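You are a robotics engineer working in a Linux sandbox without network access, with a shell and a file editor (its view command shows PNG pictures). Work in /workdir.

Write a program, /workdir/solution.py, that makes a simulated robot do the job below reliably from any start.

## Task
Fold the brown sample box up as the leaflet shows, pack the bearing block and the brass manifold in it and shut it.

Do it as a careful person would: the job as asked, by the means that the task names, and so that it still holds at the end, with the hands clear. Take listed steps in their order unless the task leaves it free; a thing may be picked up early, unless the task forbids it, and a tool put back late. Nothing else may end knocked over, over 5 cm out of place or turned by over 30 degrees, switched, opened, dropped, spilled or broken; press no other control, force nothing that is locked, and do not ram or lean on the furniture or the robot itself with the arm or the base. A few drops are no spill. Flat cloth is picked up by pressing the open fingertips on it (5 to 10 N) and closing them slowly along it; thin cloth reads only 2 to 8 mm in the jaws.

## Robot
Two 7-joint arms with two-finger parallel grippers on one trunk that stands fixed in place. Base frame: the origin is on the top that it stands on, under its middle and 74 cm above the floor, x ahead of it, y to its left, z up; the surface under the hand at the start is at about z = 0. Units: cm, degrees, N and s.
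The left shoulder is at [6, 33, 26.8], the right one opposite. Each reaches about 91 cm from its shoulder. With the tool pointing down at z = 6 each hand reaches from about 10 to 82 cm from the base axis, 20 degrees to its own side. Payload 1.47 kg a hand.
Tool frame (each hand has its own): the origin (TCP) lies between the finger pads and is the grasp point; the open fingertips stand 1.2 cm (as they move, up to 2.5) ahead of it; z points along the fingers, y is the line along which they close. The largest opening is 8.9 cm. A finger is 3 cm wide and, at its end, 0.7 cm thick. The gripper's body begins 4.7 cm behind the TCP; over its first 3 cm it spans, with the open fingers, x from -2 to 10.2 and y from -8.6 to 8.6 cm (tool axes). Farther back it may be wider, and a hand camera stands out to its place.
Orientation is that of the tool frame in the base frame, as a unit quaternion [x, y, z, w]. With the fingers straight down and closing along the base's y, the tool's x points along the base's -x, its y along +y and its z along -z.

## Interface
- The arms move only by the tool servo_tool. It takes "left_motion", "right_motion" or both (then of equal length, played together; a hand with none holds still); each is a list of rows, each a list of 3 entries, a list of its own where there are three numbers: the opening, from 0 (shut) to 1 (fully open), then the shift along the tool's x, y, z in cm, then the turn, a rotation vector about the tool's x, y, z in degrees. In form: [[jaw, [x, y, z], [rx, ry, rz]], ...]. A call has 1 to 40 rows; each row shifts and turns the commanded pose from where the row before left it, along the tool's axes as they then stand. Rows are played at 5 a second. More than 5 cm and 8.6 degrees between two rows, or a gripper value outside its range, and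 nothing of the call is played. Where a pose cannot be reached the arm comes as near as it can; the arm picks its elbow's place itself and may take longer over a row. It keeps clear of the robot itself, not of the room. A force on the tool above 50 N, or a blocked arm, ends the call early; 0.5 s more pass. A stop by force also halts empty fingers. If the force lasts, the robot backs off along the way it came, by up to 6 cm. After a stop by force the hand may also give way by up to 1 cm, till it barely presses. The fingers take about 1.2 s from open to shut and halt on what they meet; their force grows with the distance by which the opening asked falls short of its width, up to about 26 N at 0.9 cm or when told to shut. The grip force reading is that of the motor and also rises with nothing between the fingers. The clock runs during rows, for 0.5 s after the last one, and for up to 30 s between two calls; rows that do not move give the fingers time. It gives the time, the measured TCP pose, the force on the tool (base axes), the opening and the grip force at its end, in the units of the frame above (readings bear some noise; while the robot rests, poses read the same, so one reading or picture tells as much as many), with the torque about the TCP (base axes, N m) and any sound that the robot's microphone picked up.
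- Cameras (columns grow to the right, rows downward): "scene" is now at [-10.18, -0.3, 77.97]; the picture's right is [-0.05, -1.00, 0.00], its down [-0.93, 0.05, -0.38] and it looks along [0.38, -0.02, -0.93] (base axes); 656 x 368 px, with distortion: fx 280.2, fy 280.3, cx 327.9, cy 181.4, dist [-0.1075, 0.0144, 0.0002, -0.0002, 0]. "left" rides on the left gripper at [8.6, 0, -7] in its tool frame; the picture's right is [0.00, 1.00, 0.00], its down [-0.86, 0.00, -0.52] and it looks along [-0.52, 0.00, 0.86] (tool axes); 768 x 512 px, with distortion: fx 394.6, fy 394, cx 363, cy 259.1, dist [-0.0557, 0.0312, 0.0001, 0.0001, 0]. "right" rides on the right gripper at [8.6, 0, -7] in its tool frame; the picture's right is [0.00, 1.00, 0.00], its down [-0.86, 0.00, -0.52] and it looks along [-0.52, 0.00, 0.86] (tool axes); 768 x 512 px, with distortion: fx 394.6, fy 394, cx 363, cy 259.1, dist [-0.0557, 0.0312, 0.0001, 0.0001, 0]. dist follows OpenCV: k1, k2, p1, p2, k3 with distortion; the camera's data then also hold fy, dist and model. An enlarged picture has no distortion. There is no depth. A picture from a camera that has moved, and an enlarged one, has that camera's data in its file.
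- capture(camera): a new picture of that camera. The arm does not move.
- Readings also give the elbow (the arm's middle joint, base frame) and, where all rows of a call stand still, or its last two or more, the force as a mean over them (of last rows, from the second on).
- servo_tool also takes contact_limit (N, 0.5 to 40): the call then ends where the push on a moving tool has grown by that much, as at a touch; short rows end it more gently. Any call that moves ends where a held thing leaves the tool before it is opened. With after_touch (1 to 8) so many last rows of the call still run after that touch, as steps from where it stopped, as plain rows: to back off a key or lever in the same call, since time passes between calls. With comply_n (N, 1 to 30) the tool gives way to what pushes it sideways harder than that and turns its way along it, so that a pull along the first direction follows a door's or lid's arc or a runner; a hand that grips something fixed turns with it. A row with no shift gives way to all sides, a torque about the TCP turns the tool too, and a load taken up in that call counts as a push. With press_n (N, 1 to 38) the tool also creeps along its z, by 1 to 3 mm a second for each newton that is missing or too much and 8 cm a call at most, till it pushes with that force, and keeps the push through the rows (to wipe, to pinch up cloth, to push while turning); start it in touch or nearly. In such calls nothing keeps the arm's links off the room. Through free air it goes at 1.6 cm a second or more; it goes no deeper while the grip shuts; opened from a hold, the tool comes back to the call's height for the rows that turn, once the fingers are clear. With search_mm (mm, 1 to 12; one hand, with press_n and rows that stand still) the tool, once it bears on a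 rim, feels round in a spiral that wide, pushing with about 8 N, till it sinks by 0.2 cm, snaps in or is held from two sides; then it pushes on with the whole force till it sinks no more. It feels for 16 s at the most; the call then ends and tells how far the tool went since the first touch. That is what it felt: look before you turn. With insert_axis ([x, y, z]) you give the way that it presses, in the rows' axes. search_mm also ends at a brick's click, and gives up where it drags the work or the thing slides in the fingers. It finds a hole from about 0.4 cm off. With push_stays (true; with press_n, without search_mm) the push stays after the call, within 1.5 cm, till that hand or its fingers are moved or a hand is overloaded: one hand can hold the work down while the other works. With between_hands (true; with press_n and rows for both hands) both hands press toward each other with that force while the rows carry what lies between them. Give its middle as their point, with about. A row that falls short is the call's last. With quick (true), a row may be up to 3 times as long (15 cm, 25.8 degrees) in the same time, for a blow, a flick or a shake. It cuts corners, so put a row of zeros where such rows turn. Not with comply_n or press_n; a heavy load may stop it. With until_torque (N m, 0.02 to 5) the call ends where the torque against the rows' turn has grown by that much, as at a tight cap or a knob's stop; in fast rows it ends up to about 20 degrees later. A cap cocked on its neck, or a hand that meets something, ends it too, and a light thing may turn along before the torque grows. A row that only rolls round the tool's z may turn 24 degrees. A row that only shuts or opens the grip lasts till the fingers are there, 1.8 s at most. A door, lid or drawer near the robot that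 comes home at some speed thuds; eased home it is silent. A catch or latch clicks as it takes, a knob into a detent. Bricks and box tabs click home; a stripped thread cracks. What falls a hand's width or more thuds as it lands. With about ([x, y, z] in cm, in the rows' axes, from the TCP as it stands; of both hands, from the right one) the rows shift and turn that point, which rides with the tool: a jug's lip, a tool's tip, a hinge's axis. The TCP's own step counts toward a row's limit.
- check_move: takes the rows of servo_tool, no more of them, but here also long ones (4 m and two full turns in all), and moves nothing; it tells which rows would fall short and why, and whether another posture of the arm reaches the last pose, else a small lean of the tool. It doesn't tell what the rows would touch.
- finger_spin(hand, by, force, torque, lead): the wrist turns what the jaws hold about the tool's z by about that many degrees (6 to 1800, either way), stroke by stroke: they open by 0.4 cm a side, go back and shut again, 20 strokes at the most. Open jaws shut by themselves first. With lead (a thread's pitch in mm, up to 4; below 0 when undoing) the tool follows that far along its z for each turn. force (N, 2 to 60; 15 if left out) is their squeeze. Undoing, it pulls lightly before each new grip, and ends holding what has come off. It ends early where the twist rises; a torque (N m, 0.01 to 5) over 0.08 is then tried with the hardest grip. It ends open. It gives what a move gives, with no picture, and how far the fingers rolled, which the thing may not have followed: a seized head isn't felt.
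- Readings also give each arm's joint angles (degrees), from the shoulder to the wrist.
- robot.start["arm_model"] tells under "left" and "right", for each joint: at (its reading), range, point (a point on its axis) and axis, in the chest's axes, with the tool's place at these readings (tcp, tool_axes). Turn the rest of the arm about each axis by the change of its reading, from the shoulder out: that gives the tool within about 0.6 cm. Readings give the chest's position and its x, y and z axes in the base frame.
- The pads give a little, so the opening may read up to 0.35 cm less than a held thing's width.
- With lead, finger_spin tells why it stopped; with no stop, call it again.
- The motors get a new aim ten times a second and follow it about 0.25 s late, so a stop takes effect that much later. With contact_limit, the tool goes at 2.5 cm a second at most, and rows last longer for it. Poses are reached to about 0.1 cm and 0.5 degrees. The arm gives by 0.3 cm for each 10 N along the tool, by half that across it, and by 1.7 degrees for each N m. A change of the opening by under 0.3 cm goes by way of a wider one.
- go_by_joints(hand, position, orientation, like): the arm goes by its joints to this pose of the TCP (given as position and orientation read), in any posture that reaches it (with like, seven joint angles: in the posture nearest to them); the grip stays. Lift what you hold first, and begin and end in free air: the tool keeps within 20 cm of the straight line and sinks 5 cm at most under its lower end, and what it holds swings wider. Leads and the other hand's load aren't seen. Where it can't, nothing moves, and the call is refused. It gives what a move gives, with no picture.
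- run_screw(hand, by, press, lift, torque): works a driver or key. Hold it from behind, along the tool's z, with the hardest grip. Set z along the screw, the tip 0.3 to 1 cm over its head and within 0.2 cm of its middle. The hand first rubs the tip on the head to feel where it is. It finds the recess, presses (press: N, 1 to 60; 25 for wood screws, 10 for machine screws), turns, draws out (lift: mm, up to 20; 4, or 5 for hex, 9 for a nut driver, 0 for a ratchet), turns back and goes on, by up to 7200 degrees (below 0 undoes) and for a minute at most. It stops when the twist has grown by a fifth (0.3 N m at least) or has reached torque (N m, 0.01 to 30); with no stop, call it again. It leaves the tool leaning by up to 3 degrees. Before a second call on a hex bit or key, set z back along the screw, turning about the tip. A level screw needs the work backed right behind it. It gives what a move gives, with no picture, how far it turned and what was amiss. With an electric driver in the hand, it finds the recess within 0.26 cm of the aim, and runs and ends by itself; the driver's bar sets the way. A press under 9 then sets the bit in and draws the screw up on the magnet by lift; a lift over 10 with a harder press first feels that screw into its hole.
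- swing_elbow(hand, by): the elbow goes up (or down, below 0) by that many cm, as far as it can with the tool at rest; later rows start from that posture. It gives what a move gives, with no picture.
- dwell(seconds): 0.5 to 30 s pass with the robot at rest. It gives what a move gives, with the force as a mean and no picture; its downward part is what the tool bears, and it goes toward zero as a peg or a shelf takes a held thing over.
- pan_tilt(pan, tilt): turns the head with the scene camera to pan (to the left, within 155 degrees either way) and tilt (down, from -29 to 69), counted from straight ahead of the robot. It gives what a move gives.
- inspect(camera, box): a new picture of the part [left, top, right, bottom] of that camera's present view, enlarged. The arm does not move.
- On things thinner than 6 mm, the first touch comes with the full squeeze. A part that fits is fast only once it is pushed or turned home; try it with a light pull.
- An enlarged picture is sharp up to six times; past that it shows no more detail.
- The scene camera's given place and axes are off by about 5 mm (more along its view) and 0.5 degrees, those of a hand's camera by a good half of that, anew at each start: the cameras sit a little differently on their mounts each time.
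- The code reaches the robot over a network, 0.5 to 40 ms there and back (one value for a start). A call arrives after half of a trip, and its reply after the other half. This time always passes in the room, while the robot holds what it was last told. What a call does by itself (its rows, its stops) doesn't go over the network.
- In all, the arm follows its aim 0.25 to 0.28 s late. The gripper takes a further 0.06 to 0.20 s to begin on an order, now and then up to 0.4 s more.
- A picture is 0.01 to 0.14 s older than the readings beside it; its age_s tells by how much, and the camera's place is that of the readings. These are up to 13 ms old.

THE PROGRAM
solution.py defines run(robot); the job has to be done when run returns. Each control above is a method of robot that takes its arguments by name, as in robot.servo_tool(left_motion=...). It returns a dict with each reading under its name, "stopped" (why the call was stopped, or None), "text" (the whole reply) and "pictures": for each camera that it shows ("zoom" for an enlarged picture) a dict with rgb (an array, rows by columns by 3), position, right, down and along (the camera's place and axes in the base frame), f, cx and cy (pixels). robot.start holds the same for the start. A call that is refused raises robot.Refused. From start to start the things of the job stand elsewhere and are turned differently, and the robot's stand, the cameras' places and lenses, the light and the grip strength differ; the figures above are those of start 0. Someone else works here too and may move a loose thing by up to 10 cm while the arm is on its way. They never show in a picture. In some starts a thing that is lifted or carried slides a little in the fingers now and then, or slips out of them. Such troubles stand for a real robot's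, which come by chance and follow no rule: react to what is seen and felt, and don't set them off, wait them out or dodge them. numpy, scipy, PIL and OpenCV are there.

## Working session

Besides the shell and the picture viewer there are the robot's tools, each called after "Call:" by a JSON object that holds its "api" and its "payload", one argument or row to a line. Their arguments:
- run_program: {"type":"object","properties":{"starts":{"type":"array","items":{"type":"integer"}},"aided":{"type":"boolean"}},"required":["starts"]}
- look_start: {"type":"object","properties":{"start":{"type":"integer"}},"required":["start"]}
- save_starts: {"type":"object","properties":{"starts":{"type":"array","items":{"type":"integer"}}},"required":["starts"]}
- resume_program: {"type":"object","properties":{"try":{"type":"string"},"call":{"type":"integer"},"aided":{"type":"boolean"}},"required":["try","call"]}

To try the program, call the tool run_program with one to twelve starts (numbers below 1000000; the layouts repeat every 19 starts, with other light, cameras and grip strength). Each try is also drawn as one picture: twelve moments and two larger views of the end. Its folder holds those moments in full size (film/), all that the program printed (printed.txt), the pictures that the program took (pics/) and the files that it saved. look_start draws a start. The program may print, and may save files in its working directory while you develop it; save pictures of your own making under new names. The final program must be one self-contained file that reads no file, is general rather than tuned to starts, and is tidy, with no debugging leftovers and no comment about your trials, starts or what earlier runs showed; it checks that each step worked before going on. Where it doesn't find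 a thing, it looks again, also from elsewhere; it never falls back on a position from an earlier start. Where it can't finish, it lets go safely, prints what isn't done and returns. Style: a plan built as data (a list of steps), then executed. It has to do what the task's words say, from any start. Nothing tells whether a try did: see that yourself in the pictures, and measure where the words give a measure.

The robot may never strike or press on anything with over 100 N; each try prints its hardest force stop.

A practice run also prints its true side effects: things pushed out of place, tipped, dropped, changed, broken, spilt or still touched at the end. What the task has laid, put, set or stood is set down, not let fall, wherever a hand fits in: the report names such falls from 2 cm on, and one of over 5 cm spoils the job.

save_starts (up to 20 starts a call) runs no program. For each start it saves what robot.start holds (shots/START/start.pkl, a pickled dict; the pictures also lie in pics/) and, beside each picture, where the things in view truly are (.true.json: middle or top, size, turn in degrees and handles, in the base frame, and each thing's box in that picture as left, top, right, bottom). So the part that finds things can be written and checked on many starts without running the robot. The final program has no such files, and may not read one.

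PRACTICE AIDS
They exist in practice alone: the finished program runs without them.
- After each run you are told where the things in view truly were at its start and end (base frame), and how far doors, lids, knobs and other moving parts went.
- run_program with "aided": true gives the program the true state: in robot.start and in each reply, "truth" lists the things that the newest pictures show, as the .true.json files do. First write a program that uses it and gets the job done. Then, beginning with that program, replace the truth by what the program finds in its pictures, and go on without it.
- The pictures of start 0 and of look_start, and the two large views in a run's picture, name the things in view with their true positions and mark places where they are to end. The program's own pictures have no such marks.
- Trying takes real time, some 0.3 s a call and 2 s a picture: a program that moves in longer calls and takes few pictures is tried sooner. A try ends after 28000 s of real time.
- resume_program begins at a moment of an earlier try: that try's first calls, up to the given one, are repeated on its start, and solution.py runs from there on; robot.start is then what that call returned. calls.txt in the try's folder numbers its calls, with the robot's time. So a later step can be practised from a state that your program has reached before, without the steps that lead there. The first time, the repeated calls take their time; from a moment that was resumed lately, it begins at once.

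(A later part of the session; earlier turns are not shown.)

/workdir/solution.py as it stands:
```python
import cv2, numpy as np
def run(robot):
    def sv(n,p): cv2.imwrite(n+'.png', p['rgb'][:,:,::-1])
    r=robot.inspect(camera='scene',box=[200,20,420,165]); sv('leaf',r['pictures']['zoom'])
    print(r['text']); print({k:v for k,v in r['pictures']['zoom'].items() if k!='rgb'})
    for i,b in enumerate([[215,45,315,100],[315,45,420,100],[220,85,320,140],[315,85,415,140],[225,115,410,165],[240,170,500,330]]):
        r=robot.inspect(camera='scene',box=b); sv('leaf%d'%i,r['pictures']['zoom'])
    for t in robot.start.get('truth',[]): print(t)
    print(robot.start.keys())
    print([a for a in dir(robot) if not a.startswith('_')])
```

View /workdir/runs/002_start4/film.png

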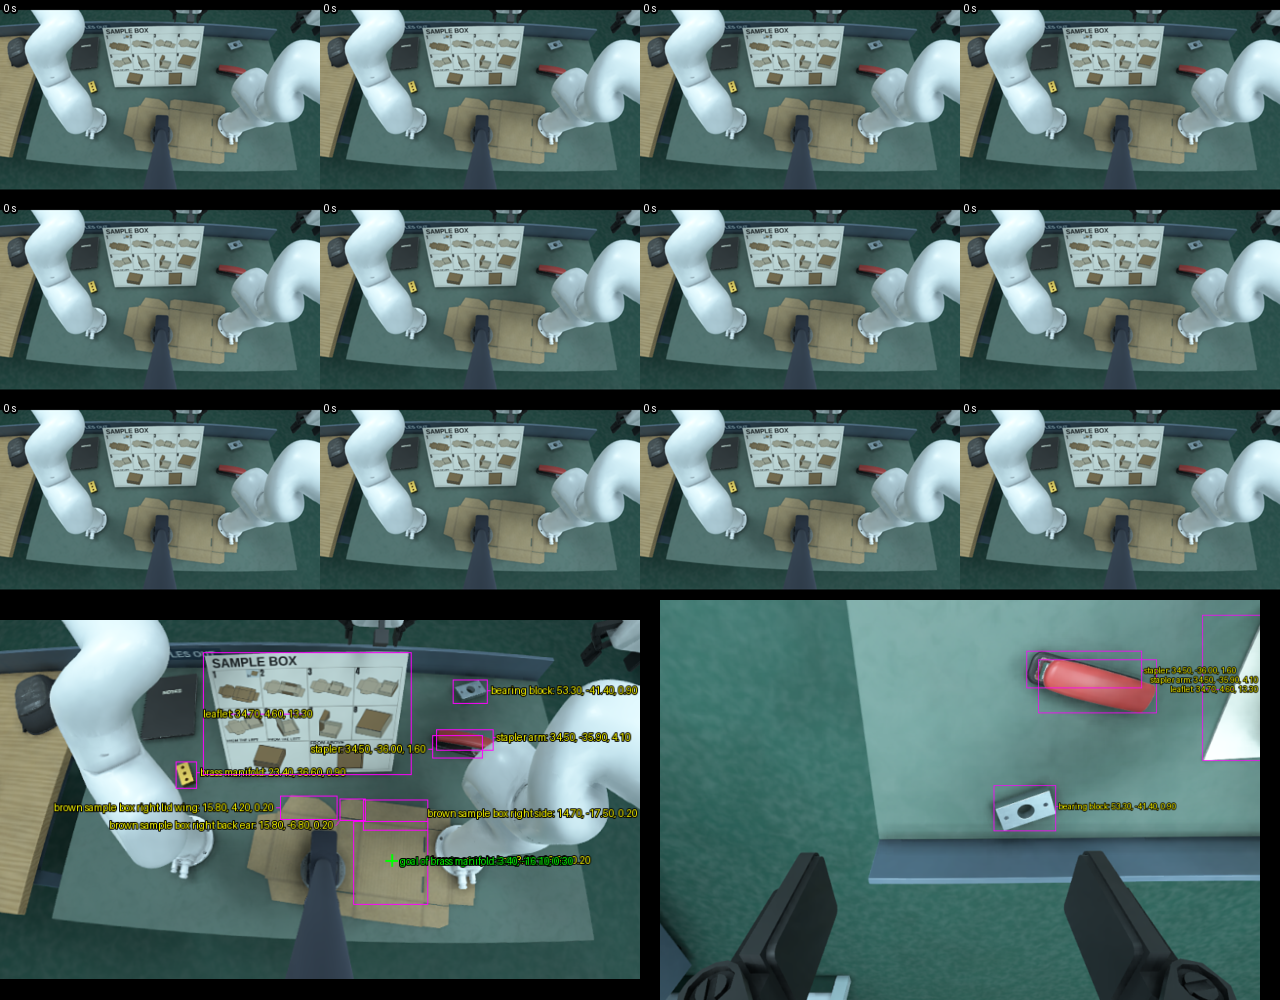

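View /workdir/runs/002_start4/leaf0.png

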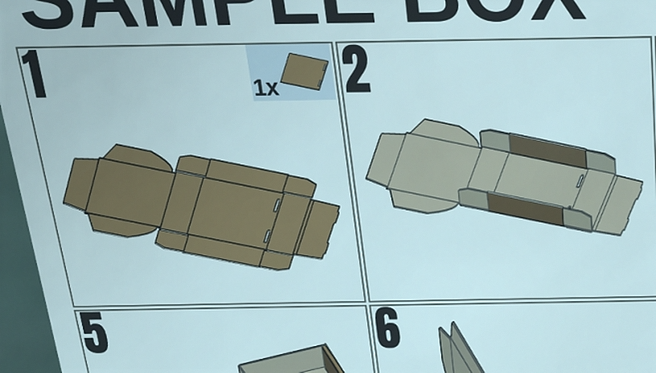

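View /workdir/runs/002_start4/leaf1.png

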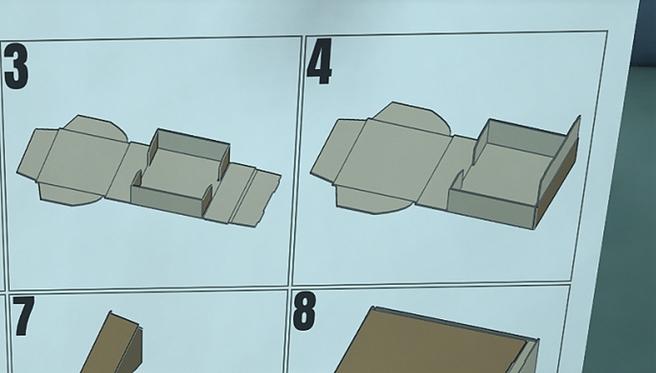

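View /workdir/runs/002_start4/leaf2.png

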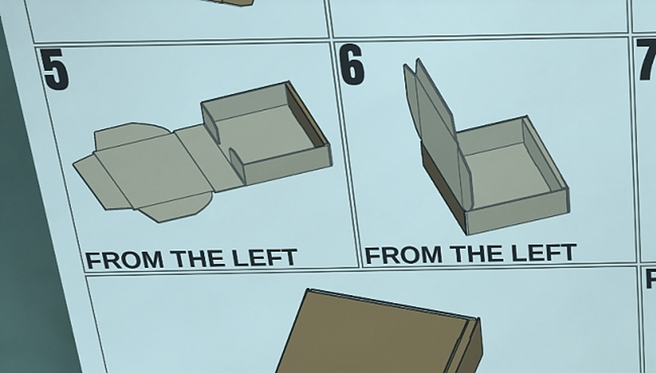

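View /workdir/runs/002_start4/leaf3.png

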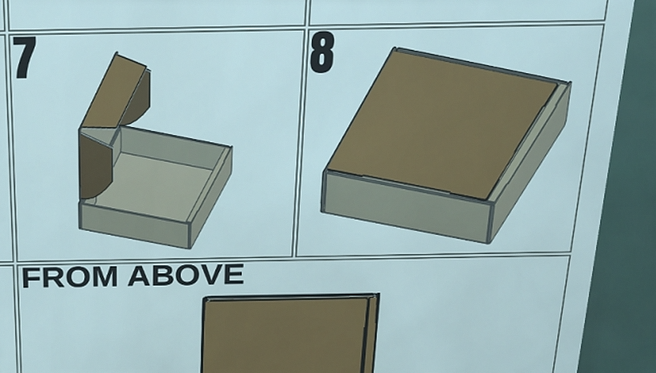

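View /workdir/runs/002_start4/leaf5.png

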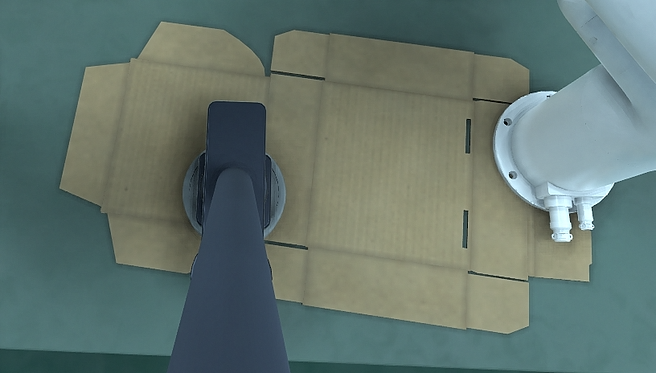

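```bash
mkdir -p /workdir/dev; cd /workdir/dev; cat > lib0.py <<'EOF'
import cv2, numpy as np, time, pickle
from scipy.spatial.transform import Rotation as Rot
np.set_printoptions(precision=2,suppress=True,linewidth=160)
def unit(v):
    v=np.asarray(v,float); return v/np.linalg.norm(v)
def Rz(a): return Rot.from_euler('z',a,degrees=True).as_matrix()
def Rax(ax,a): return Rot.from_rotvec(unit(ax)*np.radians(a)).as_matrix()
def frame(z,x):
    z=unit(z); x=np.asarray(x,float); x=unit(x-z*(x@z)); return np.column_stack([x,np.cross(z,x),z])
def down(cam_az):
    return frame([0,0,-1],[np.cos(np.radians(cam_az)),np.sin(np.radians(cam_az)),0])
class Bot:
    def __init__(s,robot):
        s.r=robot; s.last=robot.start; s.n=0
        s.jaw={h:min(1,max(0,robot.start[h+'_gripper_width']/8.89)) for h in('left','right')}
        for h in s.jaw:
            if s.jaw[h]<0.02: s.jaw[h]=0.
    def pose(s,h): return np.array(s.last[h+'_position'],float),Rot.from_quat(s.last[h+'_orientation']).as_matrix()
    def F(s,h): return np.array(s.last[h+'_contact_force'])
    def rows(s,h,way,step=4.0,turn=8.0):
        p,R=s.pose(h); out=[]
        for w in way:
            q,Q=np.asarray(w[0],float),w[1]; j=w[2] if len(w)>2 and w[2] is not None else s.jaw[h]
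            rv=Rot.from_matrix(R.T@Q).as_rotvec()
            n=max(1,int(np.ceil(max(np.linalg.norm(q-p)/step,np.degrees(np.linalg.norm(rv))/turn))))
            d=(q-p)/n; dR=Rot.from_rotvec(rv/n).as_matrix()
            for i in range(n):
                out.append([float(j),(R.T@d).tolist(),np.degrees(rv/n).tolist()]); R=R@dR
            p=q; s.jaw[h]=j
        return out
    def move(s,h,way,step=4.0,turn=8.0,**kw):
        rows=s.rows(h,way,step,turn)
        for i in range(0,len(rows),40):
            s.last=s.r.servo_tool(**{h+'_motion':rows[i:i+40]},**kw)
            if s.last['stopped']: print('STOP',h,s.last['stopped']); break
        return s.last
    def joints(s,h,p,R,like=None):
        kw={} if like is None else {'like':[float(a) for a in like]}
        s.last=s.r.go_by_joints(hand=h,position=[float(a) for a in p],orientation=Rot.from_matrix(R).as_quat().tolist(),**kw)
        if s.last['stopped']: print('STOP',h,s.last['stopped'])
        return s.last
    def grip(s,h,j):
        s.jaw[h]=j; s.last=s.r.servo_tool(**{h+'_motion':[[j,[0,0,0],[0,0,0]]]}); return s.last
    def show(s,h,tag=''):
        p,R=s.pose(h); print(tag,h,'t',s.last['time'],'p',p,'z',R[:,2],'x',R[:,0],'F',s.F(h),'w',s.last[h+'_gripper_width'],'g',s.last[h+'_grasp_force'],'q',s.last[h+'_joint angles'])
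    def pic(s,cam,name=None,box=None):
        r=s.r.capture(camera=cam) if box is None else s.r.inspect(camera=cam,box=box)
        p=r['pictures'][cam if box is None else 'zoom']; s.seen=r
        if name:
            cv2.imwrite(name+'.png',p['rgb'][:,:,::-1]); pickle.dump(p,open(name+'.pkl','wb'))
        return p
    def truth(s,r=None):
        return {t['name'].replace('brown sample ',''):t for t in (r or s.seen).get('truth',[])}
    def angles(s,cam='scene',name=None,tag=''):
        s.pic(cam,name); T=s.truth()
        b=T.get('box')
        print(tag,'box',b and (b['centre'],b['yaw'],b['tilt']),{k[4:]:t['now'] for k,t in T.items() if 'now' in t and k.startswith('box')})
        return T
EOF
cat > mk.sh <<'EOF'
#!/bin/bash
cd /workdir/dev; cat "$@" > ../solution.py
EOF
chmod +x mk.sh
cat > e1.py <<'EOF'
def run(robot):
    b=Bot(robot)
    print(robot.check_move(left_motion=b.rows('left',[([30,35,25],down(180))]))['text'])
    # camera looking straight down
    def lookdown(h,xy,z,az):
        R=down(az); R=R@Rax([0,1,0],31.1)
        c=np.array([xy[0],xy[1],z]); return c-R@np.array([8.6,0,-7]),R
    for i,(xy,z) in enumerate([((34,32),38),((24,26),24),((40,36),22),((14,20),22)]):
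        p,R=lookdown('left',xy,z,200)
        r=b.move('left',[(p,R)]); b.show('left'); print(p)
        if i==0: print(r['text'], r['pictures'].keys())
        b.pic('left','top%d'%i); 
        for k,t in b.truth().items():
            if i==0 or 'box ' in k: print(t)
EOF
./mk.sh lib0.py e1.py
```

```text
(no output)
```

Call:
{"api": "run_program", "payload": {
  "starts": [7],
  "aided": true
}}

```text
start 7: the program ran to its end; ended at 7 s after 9 calls; force stops 0; side effects: none; picture: runs/003_start7/film.png
truly, at the start (base frame, cm): brown sample box middle [23.6, 26.1, 0.2], turned -63.0 degrees; bearing block middle [25.4, -23.1, 0.9], turned -111.0 degrees; brown sample box inside top [23.7, 26.2, 0.3], turned -63.0 degrees; brass manifold middle [55.4, 48.3, 0.9], turned -168.0 degrees; leaflet middle [49.4, 8.5, 13.3], turned -134.0 degrees; brown sample box right side middle [28.8, 15.9, 0.2], turned to -0.0 degrees (shut 90.0, open 0.0); brown sample box left lid wing middle [38.1, 45.2, 0.2], turned to 0.0 degrees (shut 90.0, open 0.0); brown sample box right back ear middle [38.4, 20.9, 0.2], turned to 0.0 degrees (shut 90.0, open 0.0); stapler arm middle [20.3, -14.4, 4.1], turned to -0.0 degrees (shut 0.0, open 9.0); brown sample box right front ear middle [19.2, 11.0, 0.2], turned to -0.0 degrees (shut 90.0, open 0.0); brown sample box lid middle [42.5, 35.9, 0.2], turned to 0.0 degrees (shut 90.0, open 0.0); brown sample box lid flap middle [51.3, 40.4, 0.2], turned to 0.0 degrees (shut 90.0, open 0.0); brown sample box left back ear middle [27.9, 41.2, 0.2], turned to 0.0 degrees (shut 90.0, open 0.0); stapler middle [20.2, -14.5, 1.6], turned 32.0 degrees; brown sample box right lid wing middle [47.5, 26.8, 0.2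], turned to 0.0 degrees (shut 90.0, open 0.0); brown sample box back wall middle [33.3, 31.1, 0.2], turned to -0.0 degrees (shut 90.0, open 0.0)
truly, at the end (base frame, cm): brown sample box middle [23.6, 26.1, 0.2], turned -63.0 degrees; bearing block middle [25.4, -23.1, 0.9], turned -111.0 degrees; brown sample box inside top [23.7, 26.2, 0.3], turned -63.0 degrees; brass manifold middle [55.4, 48.3, 0.9], turned -168.0 degrees; brown sample box front wall middle [13.9, 21.1, 0.2], turned to -0.0 degrees (shut 90.0, open 0.0); brown sample box wall top middle [11.1, 19.7, 0.2], turned to -0.0 degrees (shut 90.0, open 0.0); brown sample box inner wall middle [8.4, 18.3, 0.2], turned to -0.0 degrees (shut 90.0, open 0.0); brown sample box right front ear middle [19.2, 11.0, 0.2], turned to -0.0 degrees (shut 90.0, open 0.0); brown sample box right side middle [28.8, 15.9, 0.2], turned to -0.0 degrees (shut 90.0, open 0.0); brown sample box left front ear middle [8.8, 31.3, 0.2], turned to -0.0 degrees (shut 90.0, open 0.0); brown sample box left side middle [18.3, 36.2, 0.2], turned to -0.0 degrees (shut 90.0, open 0.0); brown sample box back wall middle [33.3, 31.1, 0.2], turned to -0.0 degrees (shut 90.0, open 0.0); leaflet middle [49.4, 8.5, 13.3], turned -134.0 degrees; brown sample box right back ear middle [38.4, 20.9, 0.2], turned to 0.0 degrees (shut 90.0, open 0.0); brown sample box lid middle [42.5, 35.9, 0.2], turned to 0.0 degrees (shut 90.0, open 0.0); brown sample box right lid wing middle [47.5, 26.8, 0.2], turned to 0.0 degrees (shut 90.0, open 0.0)
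truly, parts that move: brown sample box right side turns from 90 (shut) to 0 (open) degrees: -0 at the start, -0 to -0 on the way, -0 at the end; brown sample box left lid wing turns from 90 (shut) to 0 (open) degrees: 0 at the start, 0 to 0 on the way, 0 at the end; brown sample box right back ear turns from 90 (shut) to 0 (open) degrees: 0 at the start, 0 to 0 on the way, 0 at the end; stapler arm turns from 0 (shut) to 9 (open) degrees: -0 at the start, -0 to -0 on the way, -0 at the end; brown sample box right front ear turns from 90 (shut) to 0 (open) degrees: -0 at the start, -0 to -0 on the way, -0 at the end; brown sample box lid turns from 90 (shut) to 0 (open) degrees: 0 at the start, 0 to 0 on the way, 0 at the end; brown sample box lid flap turns from 90 (shut) to 0 (open) degrees: 0 at the start, 0 to 0 on the way, 0 at the end; brown sample box left back ear turns from 90 (shut) to 0 (open) degrees: 0 at the start, 0 to 0 on the way, 0 at the end
t': [21.9, 12.3, 0.2], 'now': -0.0, 'shut_open': [90.0, 0.0]}
 left t 6.9 p [17.31 21.14 11.36] z [-0.48 -0.18 -0.86] x [-0.81 -0.3   0.51] F [-0.4 -0.4 -0.2] w 8.86 g 0.1 q [-42.7, -66.8, 60.6, 163.3, 51.9, 106.1, 172.4]
[17.52 21.28 11.56]
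{'name': 'brown sample box inside', 'top': [23.7, 26.2, 0.3], 'size': [14.6, 12.6], 'yaw': -63.0}
{'name': 'brown sample box front wall', 'centre': [13.9, 21.1, 0.2], 'moves': 'turns', 'axis': [-0.46, 0.89, 0.0], 'pivot': [16.3, 22.3, 0.2], 'now': -0.0, 'shut_open': [90.0, 0.0]}
{'name': 'brown sample box wall top', 'centre': [11.1, 19.7, 0.2], 'moves': 'turns', 'axis': [-0.46, 0.89, 0.0], 'pivot': [11.4, 19.8, 0.2], 'now': -0.0, 'shut_open': [90.0, 0.0]}
{'name': 'brown sample box inner wall', 'centre': [8.4, 18.3, 0.2], 'handles': [[6.7, 17.4, 0.2]], 'moves': 'turns', 'axis': [-0.46, 0.89, 0.0], 'pivot': [10.8, 19.5, 0.2], 'now': -0.0, 'shut_open': [90.0, 0.0]}
{'name': 'brown sample box right front ear', 'centre': [19.2, 11.0, 0.2], 'handles': [[17.0, 10.4, 0.2]], 'moves': 'turns', 'axis': [-0.46, 0.89, 0.0], 'pivot': [21.9, 12.3, 0.2], 'now': -0.0, 'shut_open': [90.0, 0.0]}
{'name': 'brown sample box right side', 'centre': [28.8, 15.9, 0.2], 'moves': 'turns', 'axis': [-0.89, -0.46, 0.0], 'pivot': [27.5, 18.4, 0.2], 'now': -0.0, 'shut_open': [90.0, 0.0]}
{'name': 'brown sample box left front ear', 'centre': [8.8, 31.3, 0.2], 'handles': [[7.3, 29.3, 0.2]], 'moves': 'turns', 'axis': [-0.46, 0.89, 0.0], 'pivot': [11.3, 32.7, 0.2], 'now': -0.0, 'shut_open': [90.0, 0.0]}
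{'name': 'brown sample box left side', 'centre': [18.3, 36.2, 0.2], 'moves': 'turns', 'axis': [0.89, 0.46, 0.0], 'pivot': [19.6, 33.8, 0.2], 'now': -0.0, 'shut_open': [90.0, 0.0]}
{'name': 'brown sample box back wall', 'centre': [33.3, 31.1, 0.2], 'moves': 'turns', 'axis': [0.46, -0.89, 0.0], 'pivot': [30.8, 29.8, 0.2], 'now': -0.0, 'shut_open': [90.0, 0.0]}
{'name': 'brown sample box right back ear', 'centre': [38.4, 20.9, 0.2], 'handles': [[40.2, 22.3, 0.2]], 'moves': 'turns', 'axis': [0.46, -0.89, 0.0], 'pivot': [35.8, 19.5, 0.2], 'now': 0.0, 'shut_open': [90.0, 0.0]}
{'name': 'brown sample box left back ear', 'centre': [27.9, 41.2, 0.2], 'handles': [[30.4, 41.2, 0.2]], 'moves': 'turns', 'axis': [0.46, -0.89, 0.0], 'pivot': [25.2, 39.9, 0.2], 'now': 0.0, 'shut_open': [90.0, 0.0]}
{'name': 'brown sample box lid', 'centre': [42.5, 35.9, 0.2], 'moves': 'turns', 'axis': [0.46, -0.89, 0.0], 'pivot': [35.7, 32.4, 0.2], 'now': 0.0, 'shut_open': [90.0, 0.0]}
```

```bash
cd /workdir; head -60 runs/003_start7/printed.txt | cut -c1-400; python3 -c "
import cv2,numpy as np
i=[cv2.imread(f'runs/003_start7/top{k}.png') for k in range(4)]
cv2.imwrite('v/a.png',np.vstack([np.hstack(i[:2]),np.hstack(i[2:])]))"
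```

```text
every row is in reach
 left t 1.6 p [37.65 33.26 27.65] z [-0.49 -0.18 -0.86] x [-0.8  -0.29  0.52] F [-0.3  1.1  0.2] w 8.86 g 0.0 q [-88.9, -23.4, 71.6, 113.4, 20.2, 106.5, 175.1]
[37.52 33.28 27.56]
time: 1.6
left_position: [37.65, 33.26, 27.65]
left_orientation: [-0.167, 0.949, -0.046, -0.264]
left_contact_force: [-0.3, 1.1, 0.2]
left_moment: [-0.01, 0.0, 0.01]
left_gripper_width: 8.86
left_grasp_force: 0.0
left_joint angles: [-88.9, -23.4, 71.6, 113.4, 20.2, 106.5, 175.1]
left_elbow: [10.62, 22.91, 54.26]
right_position: [39.05, 2.77, 27.25]
right_orientation: [0.0, 1.0, 0.0, 0.0]
right_contact_force: [0.1, 0.2, 0.1]
right_moment: [0.01, 0.0, -0.01]
right_gripper_width: 8.88
right_grasp_force: 0.0
right_joint angles: [42.7, 1.9, 4.6, 107.4, -0.1, 70.7, -132.7]
right_elbow: [10.46, -28.58, 55.9]
left joints allow a turn about the tool's z of: [360.0, -40.0]
chest position: [-0.01, -0.02, 26.8]
chest axes: [[1.0, 0.0, 0.0], [0.0, 1.0, 0.0], [0.0, 0.0, 1.0]]
head pan, tilt: [1.8, 61.5] dict_keys([])
{'name': 'brown sample box', 'centre': [23.6, 26.1, 0.2], 'size': [17.3, 16.3, 0.3], 'yaw': -63.0, 'tilt': 0, 'foot_top_z': [0.0, 0.3]}
{'name': 'bearing block', 'centre': [25.4, -23.1, 0.9], 'size': [8.4, 4.4, 1.7], 'yaw': -111.0, 'tilt': 0, 'foot_top_z': [0.0, 1.7]}
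{'name': 'brown sample box inside', 'top': [23.7, 26.2, 0.3], 'size': [14.6, 12.6], 'yaw': -63.0}
{'name': 'brass manifold', 'centre': [55.4, 48.3, 0.9], 'size': [6.0, 3.2, 1.7], 'yaw': -168.0, 'tilt': 0, 'foot_top_z': [0.0, 1.7]}
{'name': 'leaflet', 'centre': [49.4, 8.5, 13.3], 'size': [42.0, 19.3, 26.5], 'yaw': -134.0, 'tilt': 0, 'foot_top_z': [0.0, 26.5]}
{'name': 'brown sample box back wall', 'centre': [33.3, 31.1, 0.2], 'moves': 'turns', 'axis': [0.46, -0.89, 0.0], 'pivot': [30.8, 29.8, 0.2], 'now': -0.0, 'shut_open': [90.0, 0.0]}
{'name': 'brown sample box lid', 'centre': [42.5, 35.9, 0.2], 'moves': 'turns', 'axis': [0.46, -0.89, 0.0], 'pivot': [35.7, 32.4, 0.2], 'now': 0.0, 'shut_open': [90.0, 0.0]}
{'name': 'brown sample box right lid wing', 'centre': [47.5, 26.8, 0.2], 'handles': [[49.5, 25.9, 0.2]], 'moves': 'turns', 'axis': [-0.89, -0.46, 0.0], 'pivot': [46.3, 28.6, 0.2], 'now': 0.0, 'shut_open': [90.0, 0.0]}
{'name': 'brown sample box left lid wing', 'centre': [38.1, 45.2, 0.2], 'handles': [[38.4, 47.4, 0.2]], 'moves': 'turns', 'axis': [0.89, 0.46, 0.0], 'pivot': [38.8, 43.2, 0.2], 'now': 0.0, 'shut_open': [90.0, 0.0]}
{'name': 'brown sample box right back ear', 'centre': [38.4, 20.9, 0.2], 'handles': [[40.2, 22.3, 0.2]], 'moves': 'turns', 'axis': [0.46, -0.89, 0.0], 'pivot': [35.8, 19.5, 0.2], 'now': 0.0, 'shut_open': [90.0, 0.0]}
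{'name': 'brown sample box left back ear', 'centre': [27.9, 41.2, 0.2], 'handles': [[30.4, 41.2, 0.2]], 'moves': 'turns', 'axis': [0.46, -0.89, 0.0], 'pivot': [25.2, 39.9, 0.2], 'now': 0.0, 'shut_open': [90.0, 0.0]}
{'name': 'brown sample box lid flap', 'centre': [51.3, 40.4, 0.2], 'handles': [[52.8, 41.2, 0.2]], 'moves': 'turns', 'axis': [0.46, -0.89, 0.0], 'pivot': [49.3, 39.4, 0.2], 'now': 0.0, 'shut_open': [90.0, 0.0]}
{'name': 'brown sample box right side', 'centre': [28.8, 15.9, 0.2], 'moves': 'turns', 'axis': [-0.89, -0.46, 0.0], 'pivot': [27.5, 18.4, 0.2], 'now': -0.0, 'shut_open': [90.0, 0.0]}
{'name': 'brown sample box left side', 'centre': [18.3, 36.2, 0.2], 'moves': 'turns', 'axis': [0.89, 0.46, 0.0], 'pivot': [19.6, 33.8, 0.2], 'now': -0.0, 'shut_open': [90.0, 0.0]}
{'name': 'stapler arm', 'centre': [20.3, -14.4, 4.1], 'handles': [[16.7, -16.6, 5.6]], 'moves': 'turns', 'axis': [0.52, -0.85, 0.0], 'pivot': [25.2, -11.4, 2.4], 'now': -0.0, 'shut_open': [0.0, 9.0]}
{'name': 'brown sample box right front ear', 'centre': [19.2, 11.0, 0.2], 'handles': [[17.0, 10.4, 0.2]], 'moves': 'turns', 'axis': [-0.46, 0.89, 0.0], 'pivot': [21.9, 12.3, 0.2], 'now': -0.0, 'shut_open': [90.0, 0.0]}
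 left t 3.2 p [27.19 27.32 13.54] z [-0.48 -0.17 -0.86] x [-0.81 -0.29  0.51] F [ 0.3 -0.3  0.2] w 8.86 g 0.1 q [-72.0, -50.1, 68.7, 146.7, 41.2, 97.0, 162.7]
[27.52 27.28 13.56]
{'name': 'brown sample box inside', 'top': [23.7, 26.2, 0.3], 'size': [14.6, 12.6], 'yaw': -63.0}
{'name': 'brown sample box back wall', 'centre': [33.3, 31.1, 0.2], 'moves': 'turns', 'axis': [0.46, -0.89, 0.0], 'pivot': [30.8, 29.8, 0.2], 'now': -0.0, 'shut_open': [90.0, 0.0]}
{'name': 'brown sample box right side', 'centre': [28.8, 15.9, 0.2], 'moves': 'turns', 'axis': [-0.89, -0.46, 0.0], 'pivot': [27.5, 18.4, 0.2], 'now': -0.0, 'shut_open': [90.0, 0.0]}
{'name': 'brown sample box left side', 'centre': [18.3, 36.2, 0.2], 'moves': 'turns', 'axis': [0.89, 0.46, 0.0], 'pivot': [19.6, 33.8, 0.2], 'now': -0.0, 'shut_open': [90.0, 0.0]}
{'name': 'brown sample box right back ear', 'centre': [38.4, 20.9, 0.2], 'handles': [[40.2, 22.3, 0.2]], 'moves': 'turns', 'axis': [0.46, -0.89, 0.0], 'pivot': [35.8, 19.5, 0.2], 'now': 0.0, 'shut_open': [90.0, 0.0]}
{'name': 'brown sample box left back ear', 'centre': [27.9, 41.2, 0.2], 'handles': [[30.4, 41.2, 0.2]], 'moves': 'turns', 'axis': [0.46, -0.89, 0.0], 'pivot': [25.2, 39.9, 0.2], 'now': 0.0, 'shut_open': [90.0, 0.0]}
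{'name': 'brown sample box front wall', 'centre': [13.9, 21.1, 0.2], 'moves': 'turns', 'axis': [-0.46, 0.89, 0.0], 'pivot': [16.3, 22.3, 0.2], 'now': -0.0, 'shut_open': [90.0, 0.0]}
{'name': 'brown sample box lid', 'centre': [42.5, 35.9, 0.2], 'moves': 'turns', 'axis': [0.46, -0.89, 0.0], 'pivot': [35.7, 32.4, 0.2], 'now': 0.0, 'shut_open': [90.0, 0.0]}
{'name': 'brown sample box wall top', 'centre': [11.1, 19.7, 0.2], 'moves': 'turns', 'axis': [-0.46, 0.89, 0.0], 'pivot': [11.4, 19.8, 0.2], 'now': -0.0, 'shut_open': [90.0, 0.0]}
{'name': 'brown sample box right front ear', 'centre': [19.2, 11.0, 0.2], 'handles': [[17.0, 10.4, 0.2]], 'moves': 'turns', 'axis': [-0.46, 0.89, 0.0], 'pivot': [21.9, 12.3, 0.2], 'now': -0.0, 'shut_open': [90.0, 0.0]}
{'name': 'brown sample box left front ear', 'centre': [8.8, 31.3, 0.2], 'handles': [[7.3, 29.3, 0.2]], 'moves': 'turns', 'axis': [-0.46, 0.89, 0.0], 'pivot': [11.3, 32.7, 0.2], 'now': -0.0, 'shut_open': [90.0, 0.0]}
{'name': 'brown sample box right lid wing', 'centre': [47.5, 26.8, 0.2], 'handles': [[49.5, 25.9, 0.2]], 'moves': 'turns', 'axis': [-0.89, -0.46, 0.0], 'pivot': [46.3, 28.6, 0.2], 'now': 0.0, 'shut_open': [90.0, 0.0]}
 left t 4.8 p [43.69 37.4  11.54] z [-0.49 -0.18 -0.85] x [-0.8  -0.29  0.52] F [ 0.5  0.1 -0.2] w 8.86 g 0.1 q [-126.6, -45.9, 103.9, 112.3, 38.2, 94.2, 158.4]
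[43.52 37.28 11.56]
{'name': 'brown sample box inside', 'top': [23.7, 26.2, 0.3], 'size': [14.6, 12.6], 'yaw': -63.0}
{'name': 'brown sample box lid', 'centre': [42.5, 35.9, 0.2], 'moves': 'turns', 'axis': [0.46, -0.89, 0.0], 'pivot': [35.7, 32.4, 0.2], 'now': 0.0, 'shut_open': [90.0, 0.0]}
{'name': 'brown sample box lid flap', 'centre': [51.3, 40.4, 0.2], 'handles': [[52.8, 41.2, 0.2]], 'moves': 'turns', 'axis': [0.46, -0.89, 0.0], 'pivot': [49.3, 39.4, 0.2], 'now': 0.0, 'shut_open': [90.0, 0.0]}
{'name': 'brown sample box left lid wing', 'centre': [38.1, 45.2, 0.2], 'handles': [[38.4, 47.4, 0.2]], 'moves': 'turns', 'axis': [0.89, 0.46, 0.0], 'pivot': [38.8, 43.2, 0.2], 'now': 0.0, 'shut_open': [90.0, 0.0]}
```

View /workdir/v/a.png

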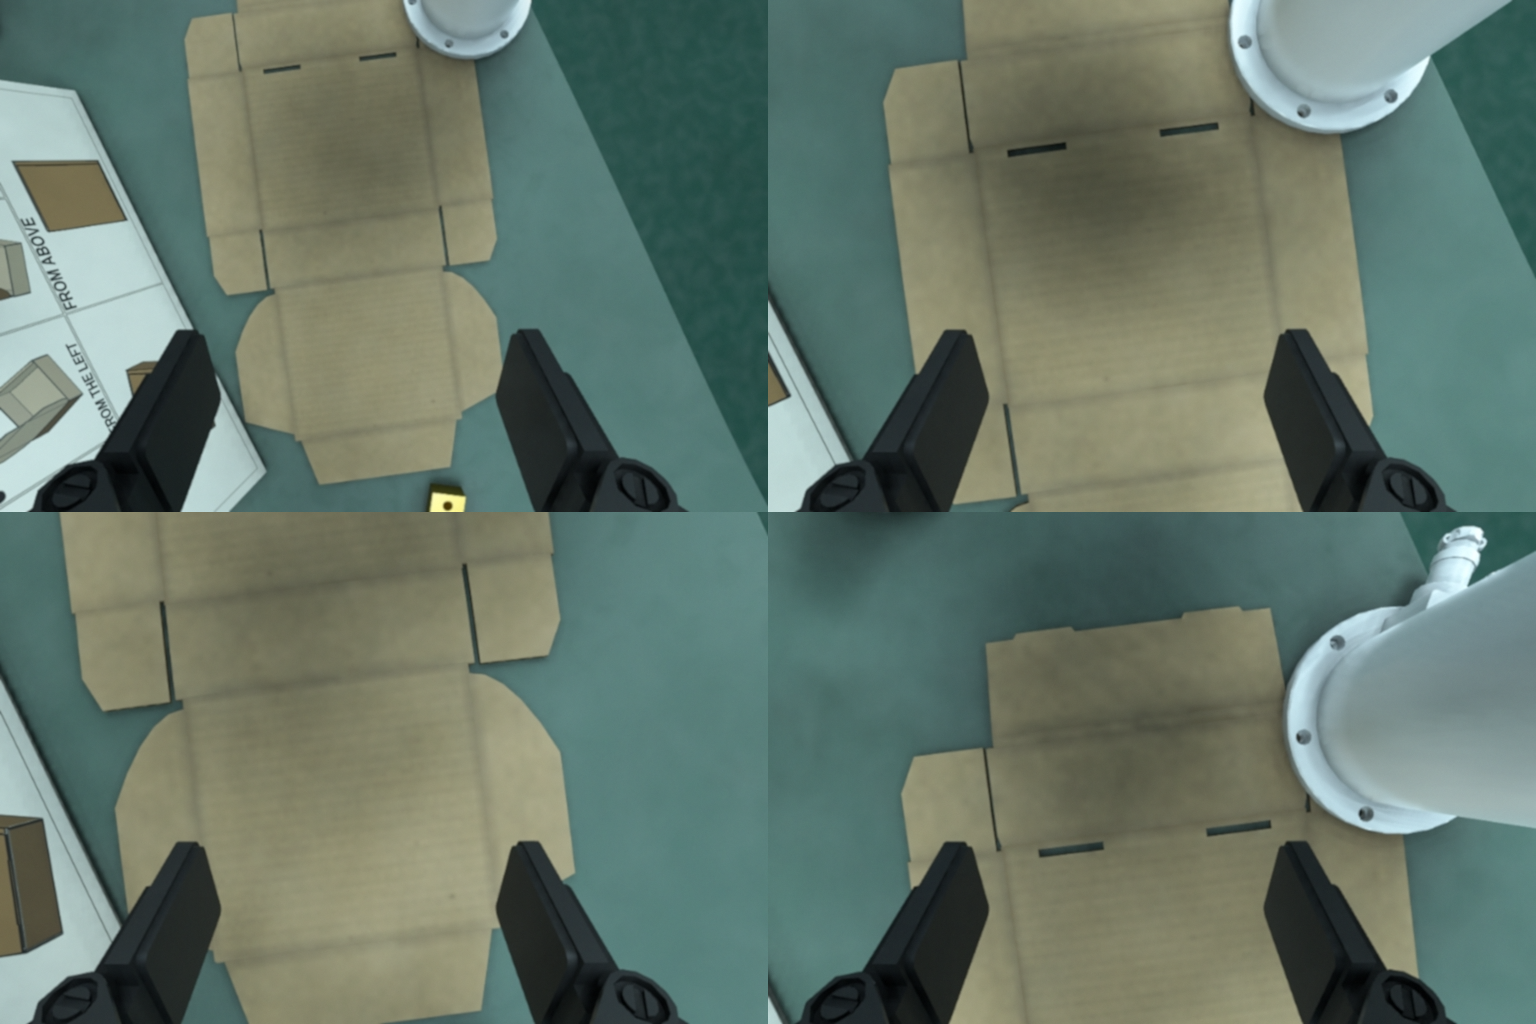

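```bash
cd /workdir/dev; cat > vis.py <<'EOF'
import cv2, numpy as np, pickle
def project(p,X):
    X=np.asarray(X,float); d=X-p['position']
    z=d@p['along']; x=d@p['right']/z; y=d@p['down']/z
    if 'dist' in p:
        k1,k2,p1,p2,k3=p['dist']; r2=x*x+y*y; g=1+k1*r2+k2*r2*r2+k3*r2**3
        x,y=x*g+2*p1*x*y+p2*(r2+2*x*x),y*g+p1*(r2+2*y*y)+2*p2*x*y
    return np.stack([p['cx']+p['f']*x,p['cy']+p.get('fy',p['f'])*y],-1)
def rect(p,c,yaw,xr,yr,s,z=0.3):
    xs=np.arange(xr[0],xr[1],1/s); ys=np.arange(yr[1],yr[0],-1/s)
    X,Y=np.meshgrid(xs,ys); a=np.radians(yaw)
    W=np.stack([c[0]+X*np.cos(a)-Y*np.sin(a),c[1]+X*np.sin(a)+Y*np.cos(a),X*0+z],-1)
    uv=project(p,W).astype(np.float32)
    return cv2.remap(p['rgb'][:,:,::-1],uv[...,0],uv[...,1],cv2.INTER_CUBIC)
def grid(im,xr,yr,s,step=2):
    im=im.copy(); o=im.copy()
    for x in np.arange(np.ceil(xr[0]/step)*step,xr[1],step):
        u=int(round((x-xr[0])*s)); cv2.line(o,(u,0),(u,im.shape[0]),(255,255,255),1); cv2.putText(im,'%g'%x,(u+1,12),0,0.4,(0,255,255),1);cv2.putText(o,'%g'%x,(u+1,12),0,0.4,(0,255,255),1)
    for y in np.arange(np.ceil(yr[0]/step)*step,yr[1],step):
        v=int(round((yr[1]-y)*s)); cv2.line(o,(0,v),(im.shape[1],v),(255,255,255),1); cv2.putText(im,'%g'%y,(0,v-2),0,0.4,(0,255,255),1);cv2.putText(o,'%g'%y,(0,v-2),0,0.4,(0,255,255),1)
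    return cv2.addWeighted(im,0.75,o,0.25,0)
EOF
python3 -c "
from vis import *
P=[pickle.load(open(f'../runs/003_start7/top{k}.pkl','rb')) for k in range(4)]
xr=(-16,16)
a=grid(rect(P[2],(23.6,26.1),-62.7,xr,(6,36),30),xr,(6,36),30)
b=grid(rect(P[3],(23.6,26.1),-62.7,xr,(-22,-4),30),xr,(-22,-4),30)
cv2.imwrite('../v/a.png',np.vstack([a,b]))
"
```

```text
(no output)
```

View /workdir/v/a.png

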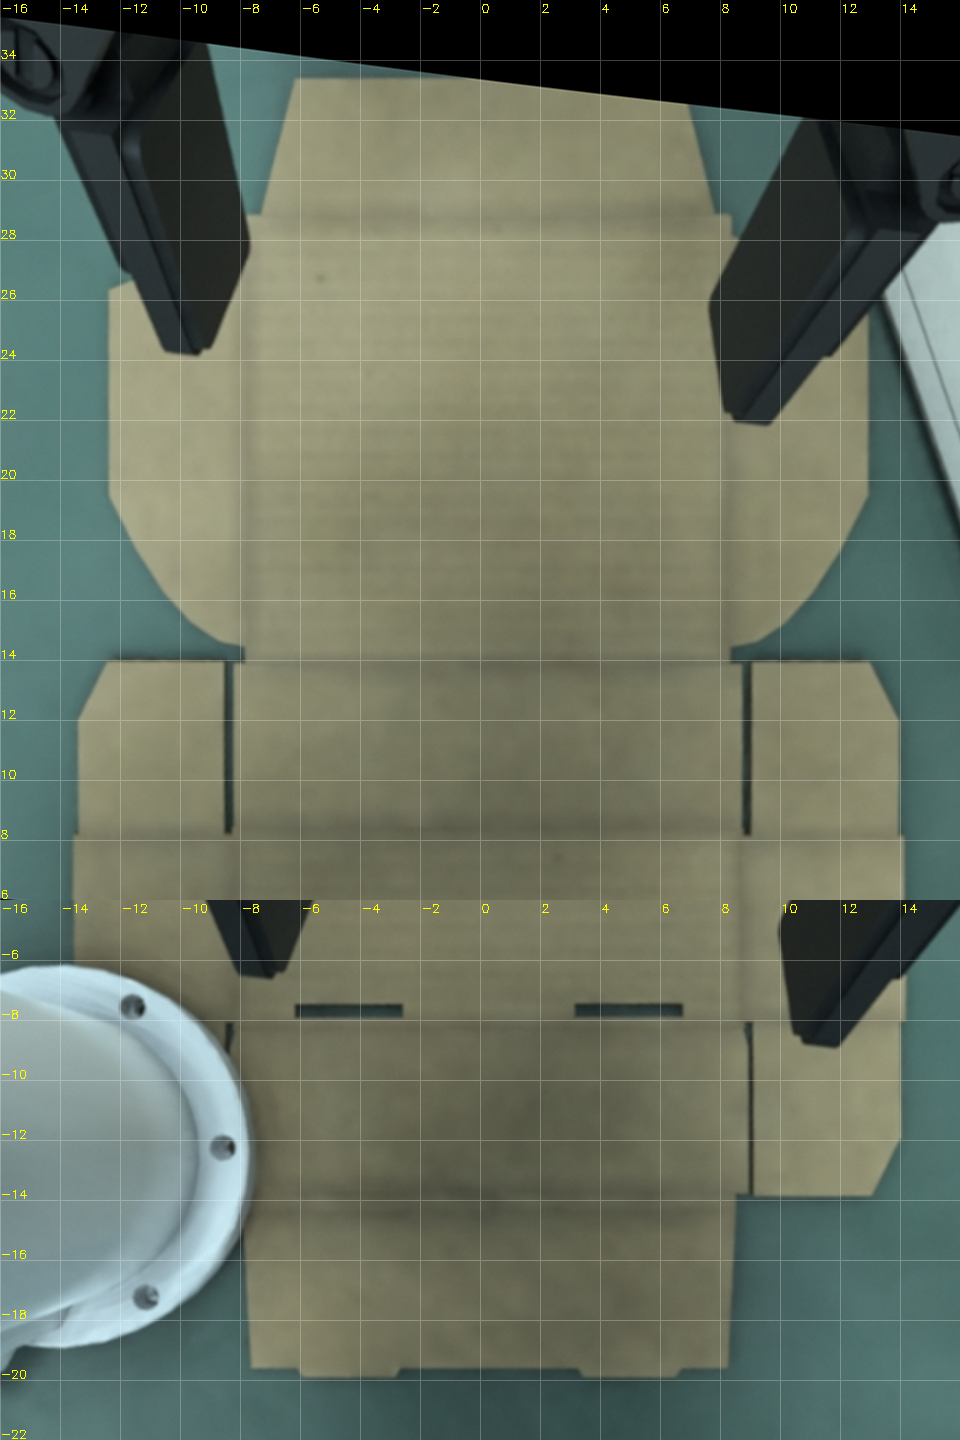

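```bash
cd /workdir/dev; cat > e2.py <<'EOF'
def run(robot):
    b=Bot(robot)
    b.move('right',[([25,-18,20],down(180))]); b.show('right')
    R=frame([0,-1,0],[0,0,1])@Rax([0,1,0],31.1)
    c=np.array([25,25,30]); p=c-R@np.array([8.6,0,-7])
    b.joints('left',p,R); b.show('left')
    k=0
    for az in (180,270):
        b.move('right',[([25,-18,20],down(az))])
        for j in (1,0):
            b.grip('right',j); b.show('right'); P=b.pic('left','g%d'%k,box=[200,100,530,420]); P['tool']=b.pose('right'); pickle.dump(P,open('g%d.pkl'%k,'wb')); k+=1
    b.move('right',[([35,-28,30],down(180))])
    R=frame([-0.5,-0.85,0],[0,0,1])@Rax([0,1,0],31.1)
    c=np.array([25,30,22]); p=c-R@np.array([8.6,0,-7])
    b.joints('left',p,R); b.pic('left','post')
    R=frame([0.2,-1,-0.1],[0,0,1])@Rax([0,1,0],31.1)
    c=np.array([35,50,22]); p=c-R@np.array([8.6,0,-7])
    b.joints('left',p,R); b.pic('left','leafside')
EOF
./mk.sh lib0.py e2.py
```

```text
(no output)
```

Call:
{"api": "run_program", "payload": {
  "starts": [13]
}}

```text
start 13: the program crashed; ended at 2 s after 2 calls; force stops 0; side effects: none; picture: runs/004_start13/film.png
truly, at the start (base frame, cm): brown sample box middle [15.6, -2.5, 0.2], turned 7.0 degrees; bearing block middle [56.1, -35.2, 0.9], turned -60.0 degrees; brown sample box inside top [15.6, -2.4, 0.3], turned 7.0 degrees; brass manifold middle [26.1, 29.0, 0.9], turned -147.0 degrees; leaflet middle [44.9, 3.0, 13.3], turned -92.0 degrees; brown sample box right back ear middle [25.6, 9.5, 0.2], turned to 0.0 degrees (shut 90.0, open 0.0); stapler arm middle [39.5, -30.9, 4.1], turned to -0.0 degrees (shut 0.0, open 9.0); brown sample box right side middle [26.9, -1.1, 0.2], turned to -0.0 degrees (shut 90.0, open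 0.0); brown sample box right front ear middle [28.2, -11.8, 0.2], turned to -0.0 degrees (shut 90.0, open 0.0); brown sample box right lid wing middle [23.1, 20.2, 0.2], turned to 0.0 degrees (shut 90.0, open 0.0); stapler middle [39.5, -31.0, 1.6], turned 77.0 degrees; brown sample box back wall middle [14.2, 8.3, 0.2], turned to -0.0 degrees (shut 90.0, open 0.0); brown sample box inner wall middle [17.7, -19.5, 0.2], turned to -0.0 degrees (shut 90.0, open 0.0); brown sample box wall top middle [17.3, -16.5, 0.2], turned to -0.0 degrees (shut 90.0, open 0.0); brown sample box front wall middle [16.9, -13.4, 0.2], turned to -0.0 degrees (shut 90.0, open 0.0); brown sample box lid middle [12.9, 18.6, 0.2], turned to 0.0 degrees (shut 90.0, open 0.0)
truly, at the end (base frame, cm): brown sample box middle [15.6, -2.5, 0.2], turned 7.0 degrees; bearing block middle [56.1, -35.2, 0.9], turned -60.0 degrees; brown sample box inside top [15.6, -2.4, 0.3], turned 7.0 degrees; brass manifold middle [26.1, 29.0, 0.9], turned -147.0 degrees; brown sample box right front ear middle [28.2, -11.8, 0.2], turned to -0.0 degrees (shut 90.0, open 0.0); brown sample box inner wall middle [17.7, -19.5, 0.2], turned to -0.0 degrees (shut 90.0, open 0.0); brown sample box wall top middle [17.3, -16.5, 0.2], turned to -0.0 degrees (shut 90.0, open 0.0); brown sample box front wall middle [16.9, -13.4, 0.2], turned to -0.0 degrees (shut 90.0, open 0.0); leaflet middle [44.9, 3.0, 13.3], turned -92.0 degrees; stapler arm middle [39.5, -30.9, 4.1], turned to -0.0 degrees (shut 0.0, open 9.0); brown sample box right side middle [26.9, -1.1, 0.2], turned to -0.0 degrees (shut 90.0, open 0.0); stapler middle [39.5, -31.0, 1.6], turned 77.0 degrees; brown sample box left front ear middle [5.6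, -14.6, 0.2], turned to -0.0 degrees (shut 90.0, open 0.0); brown sample box left side middle [4.3, -4.0, 0.2], turned to -0.0 degrees (shut 90.0, open 0.0); brown sample box right back ear middle [25.6, 9.5, 0.2], turned to 0.0 degrees (shut 90.0, open 0.0); brown sample box back wall middle [14.2, 8.3, 0.2], turned to -0.0 degrees (shut 90.0, open 0.0)
truly, parts that move: brown sample box right back ear turns from 90 (shut) to 0 (open) degrees: 0 at the start, 0 to 0 on the way, 0 at the end; stapler arm turns from 0 (shut) to 9 (open) degrees: -0 at the start, -0 to -0 on the way, -0 at the end; brown sample box right side turns from 90 (shut) to 0 (open) degrees: -0 at the start, -0 to -0 on the way, -0 at the end; brown sample box right front ear turns from 90 (shut) to 0 (open) degrees: -0 at the start, -0 to -0 on the way, -0 at the end; brown sample box right lid wing turns from 90 (shut) to 0 (open) degrees: 0 at the start, 0 to 0 on the way, 0 at the end; brown sample box back wall turns from 90 (shut) to 0 (open) degrees: -0 at the start, -0 to -0 on the way, -0 at the end; brown sample box inner wall turns from 90 (shut) to 0 (open) degrees: -0 at the start, -0 to -0 on the way, -0 at the end; brown sample box wall top turns from 90 (shut) to 0 (open) degrees: -0 at the start, -0 to -0 on the way, -0 at the end
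 right t 1.6 p [ 24.89 -18.09  19.84] z [ 0. -0. -1.] x [-1. -0. -0.] F [-0.4 -0.8 -0.5] w 8.89 g 0.2 q [57.2, -49.8, -16.6, 159.8, -13.6, 69.3, -128.7]
Traceback (most recent call last):
  File "solution.py", line 64, in run
    b.joints('left',p,R); b.show('left')
    ~~~~~~~~^^^^^^^^^^^^
  File "solution.py", line 39, in joints
    s.last=s.r.go_by_joints(hand=h,position=[float(a) for a in p],orientation=Rot.from_matrix(R).as_quat().tolist(),**kw)
           ~~~~~~~~~~~~~~~~^^^^^^^^^^^^^^^^^^^^^^^^^^^^^^^^^^^^^^^^^^^^^^^^^^^^^^^^^^^^^^^^^^^^^^^^^^^^^^^^^^^^^^^^^^^^^^
Refused: it found no way there; nothing moved
```

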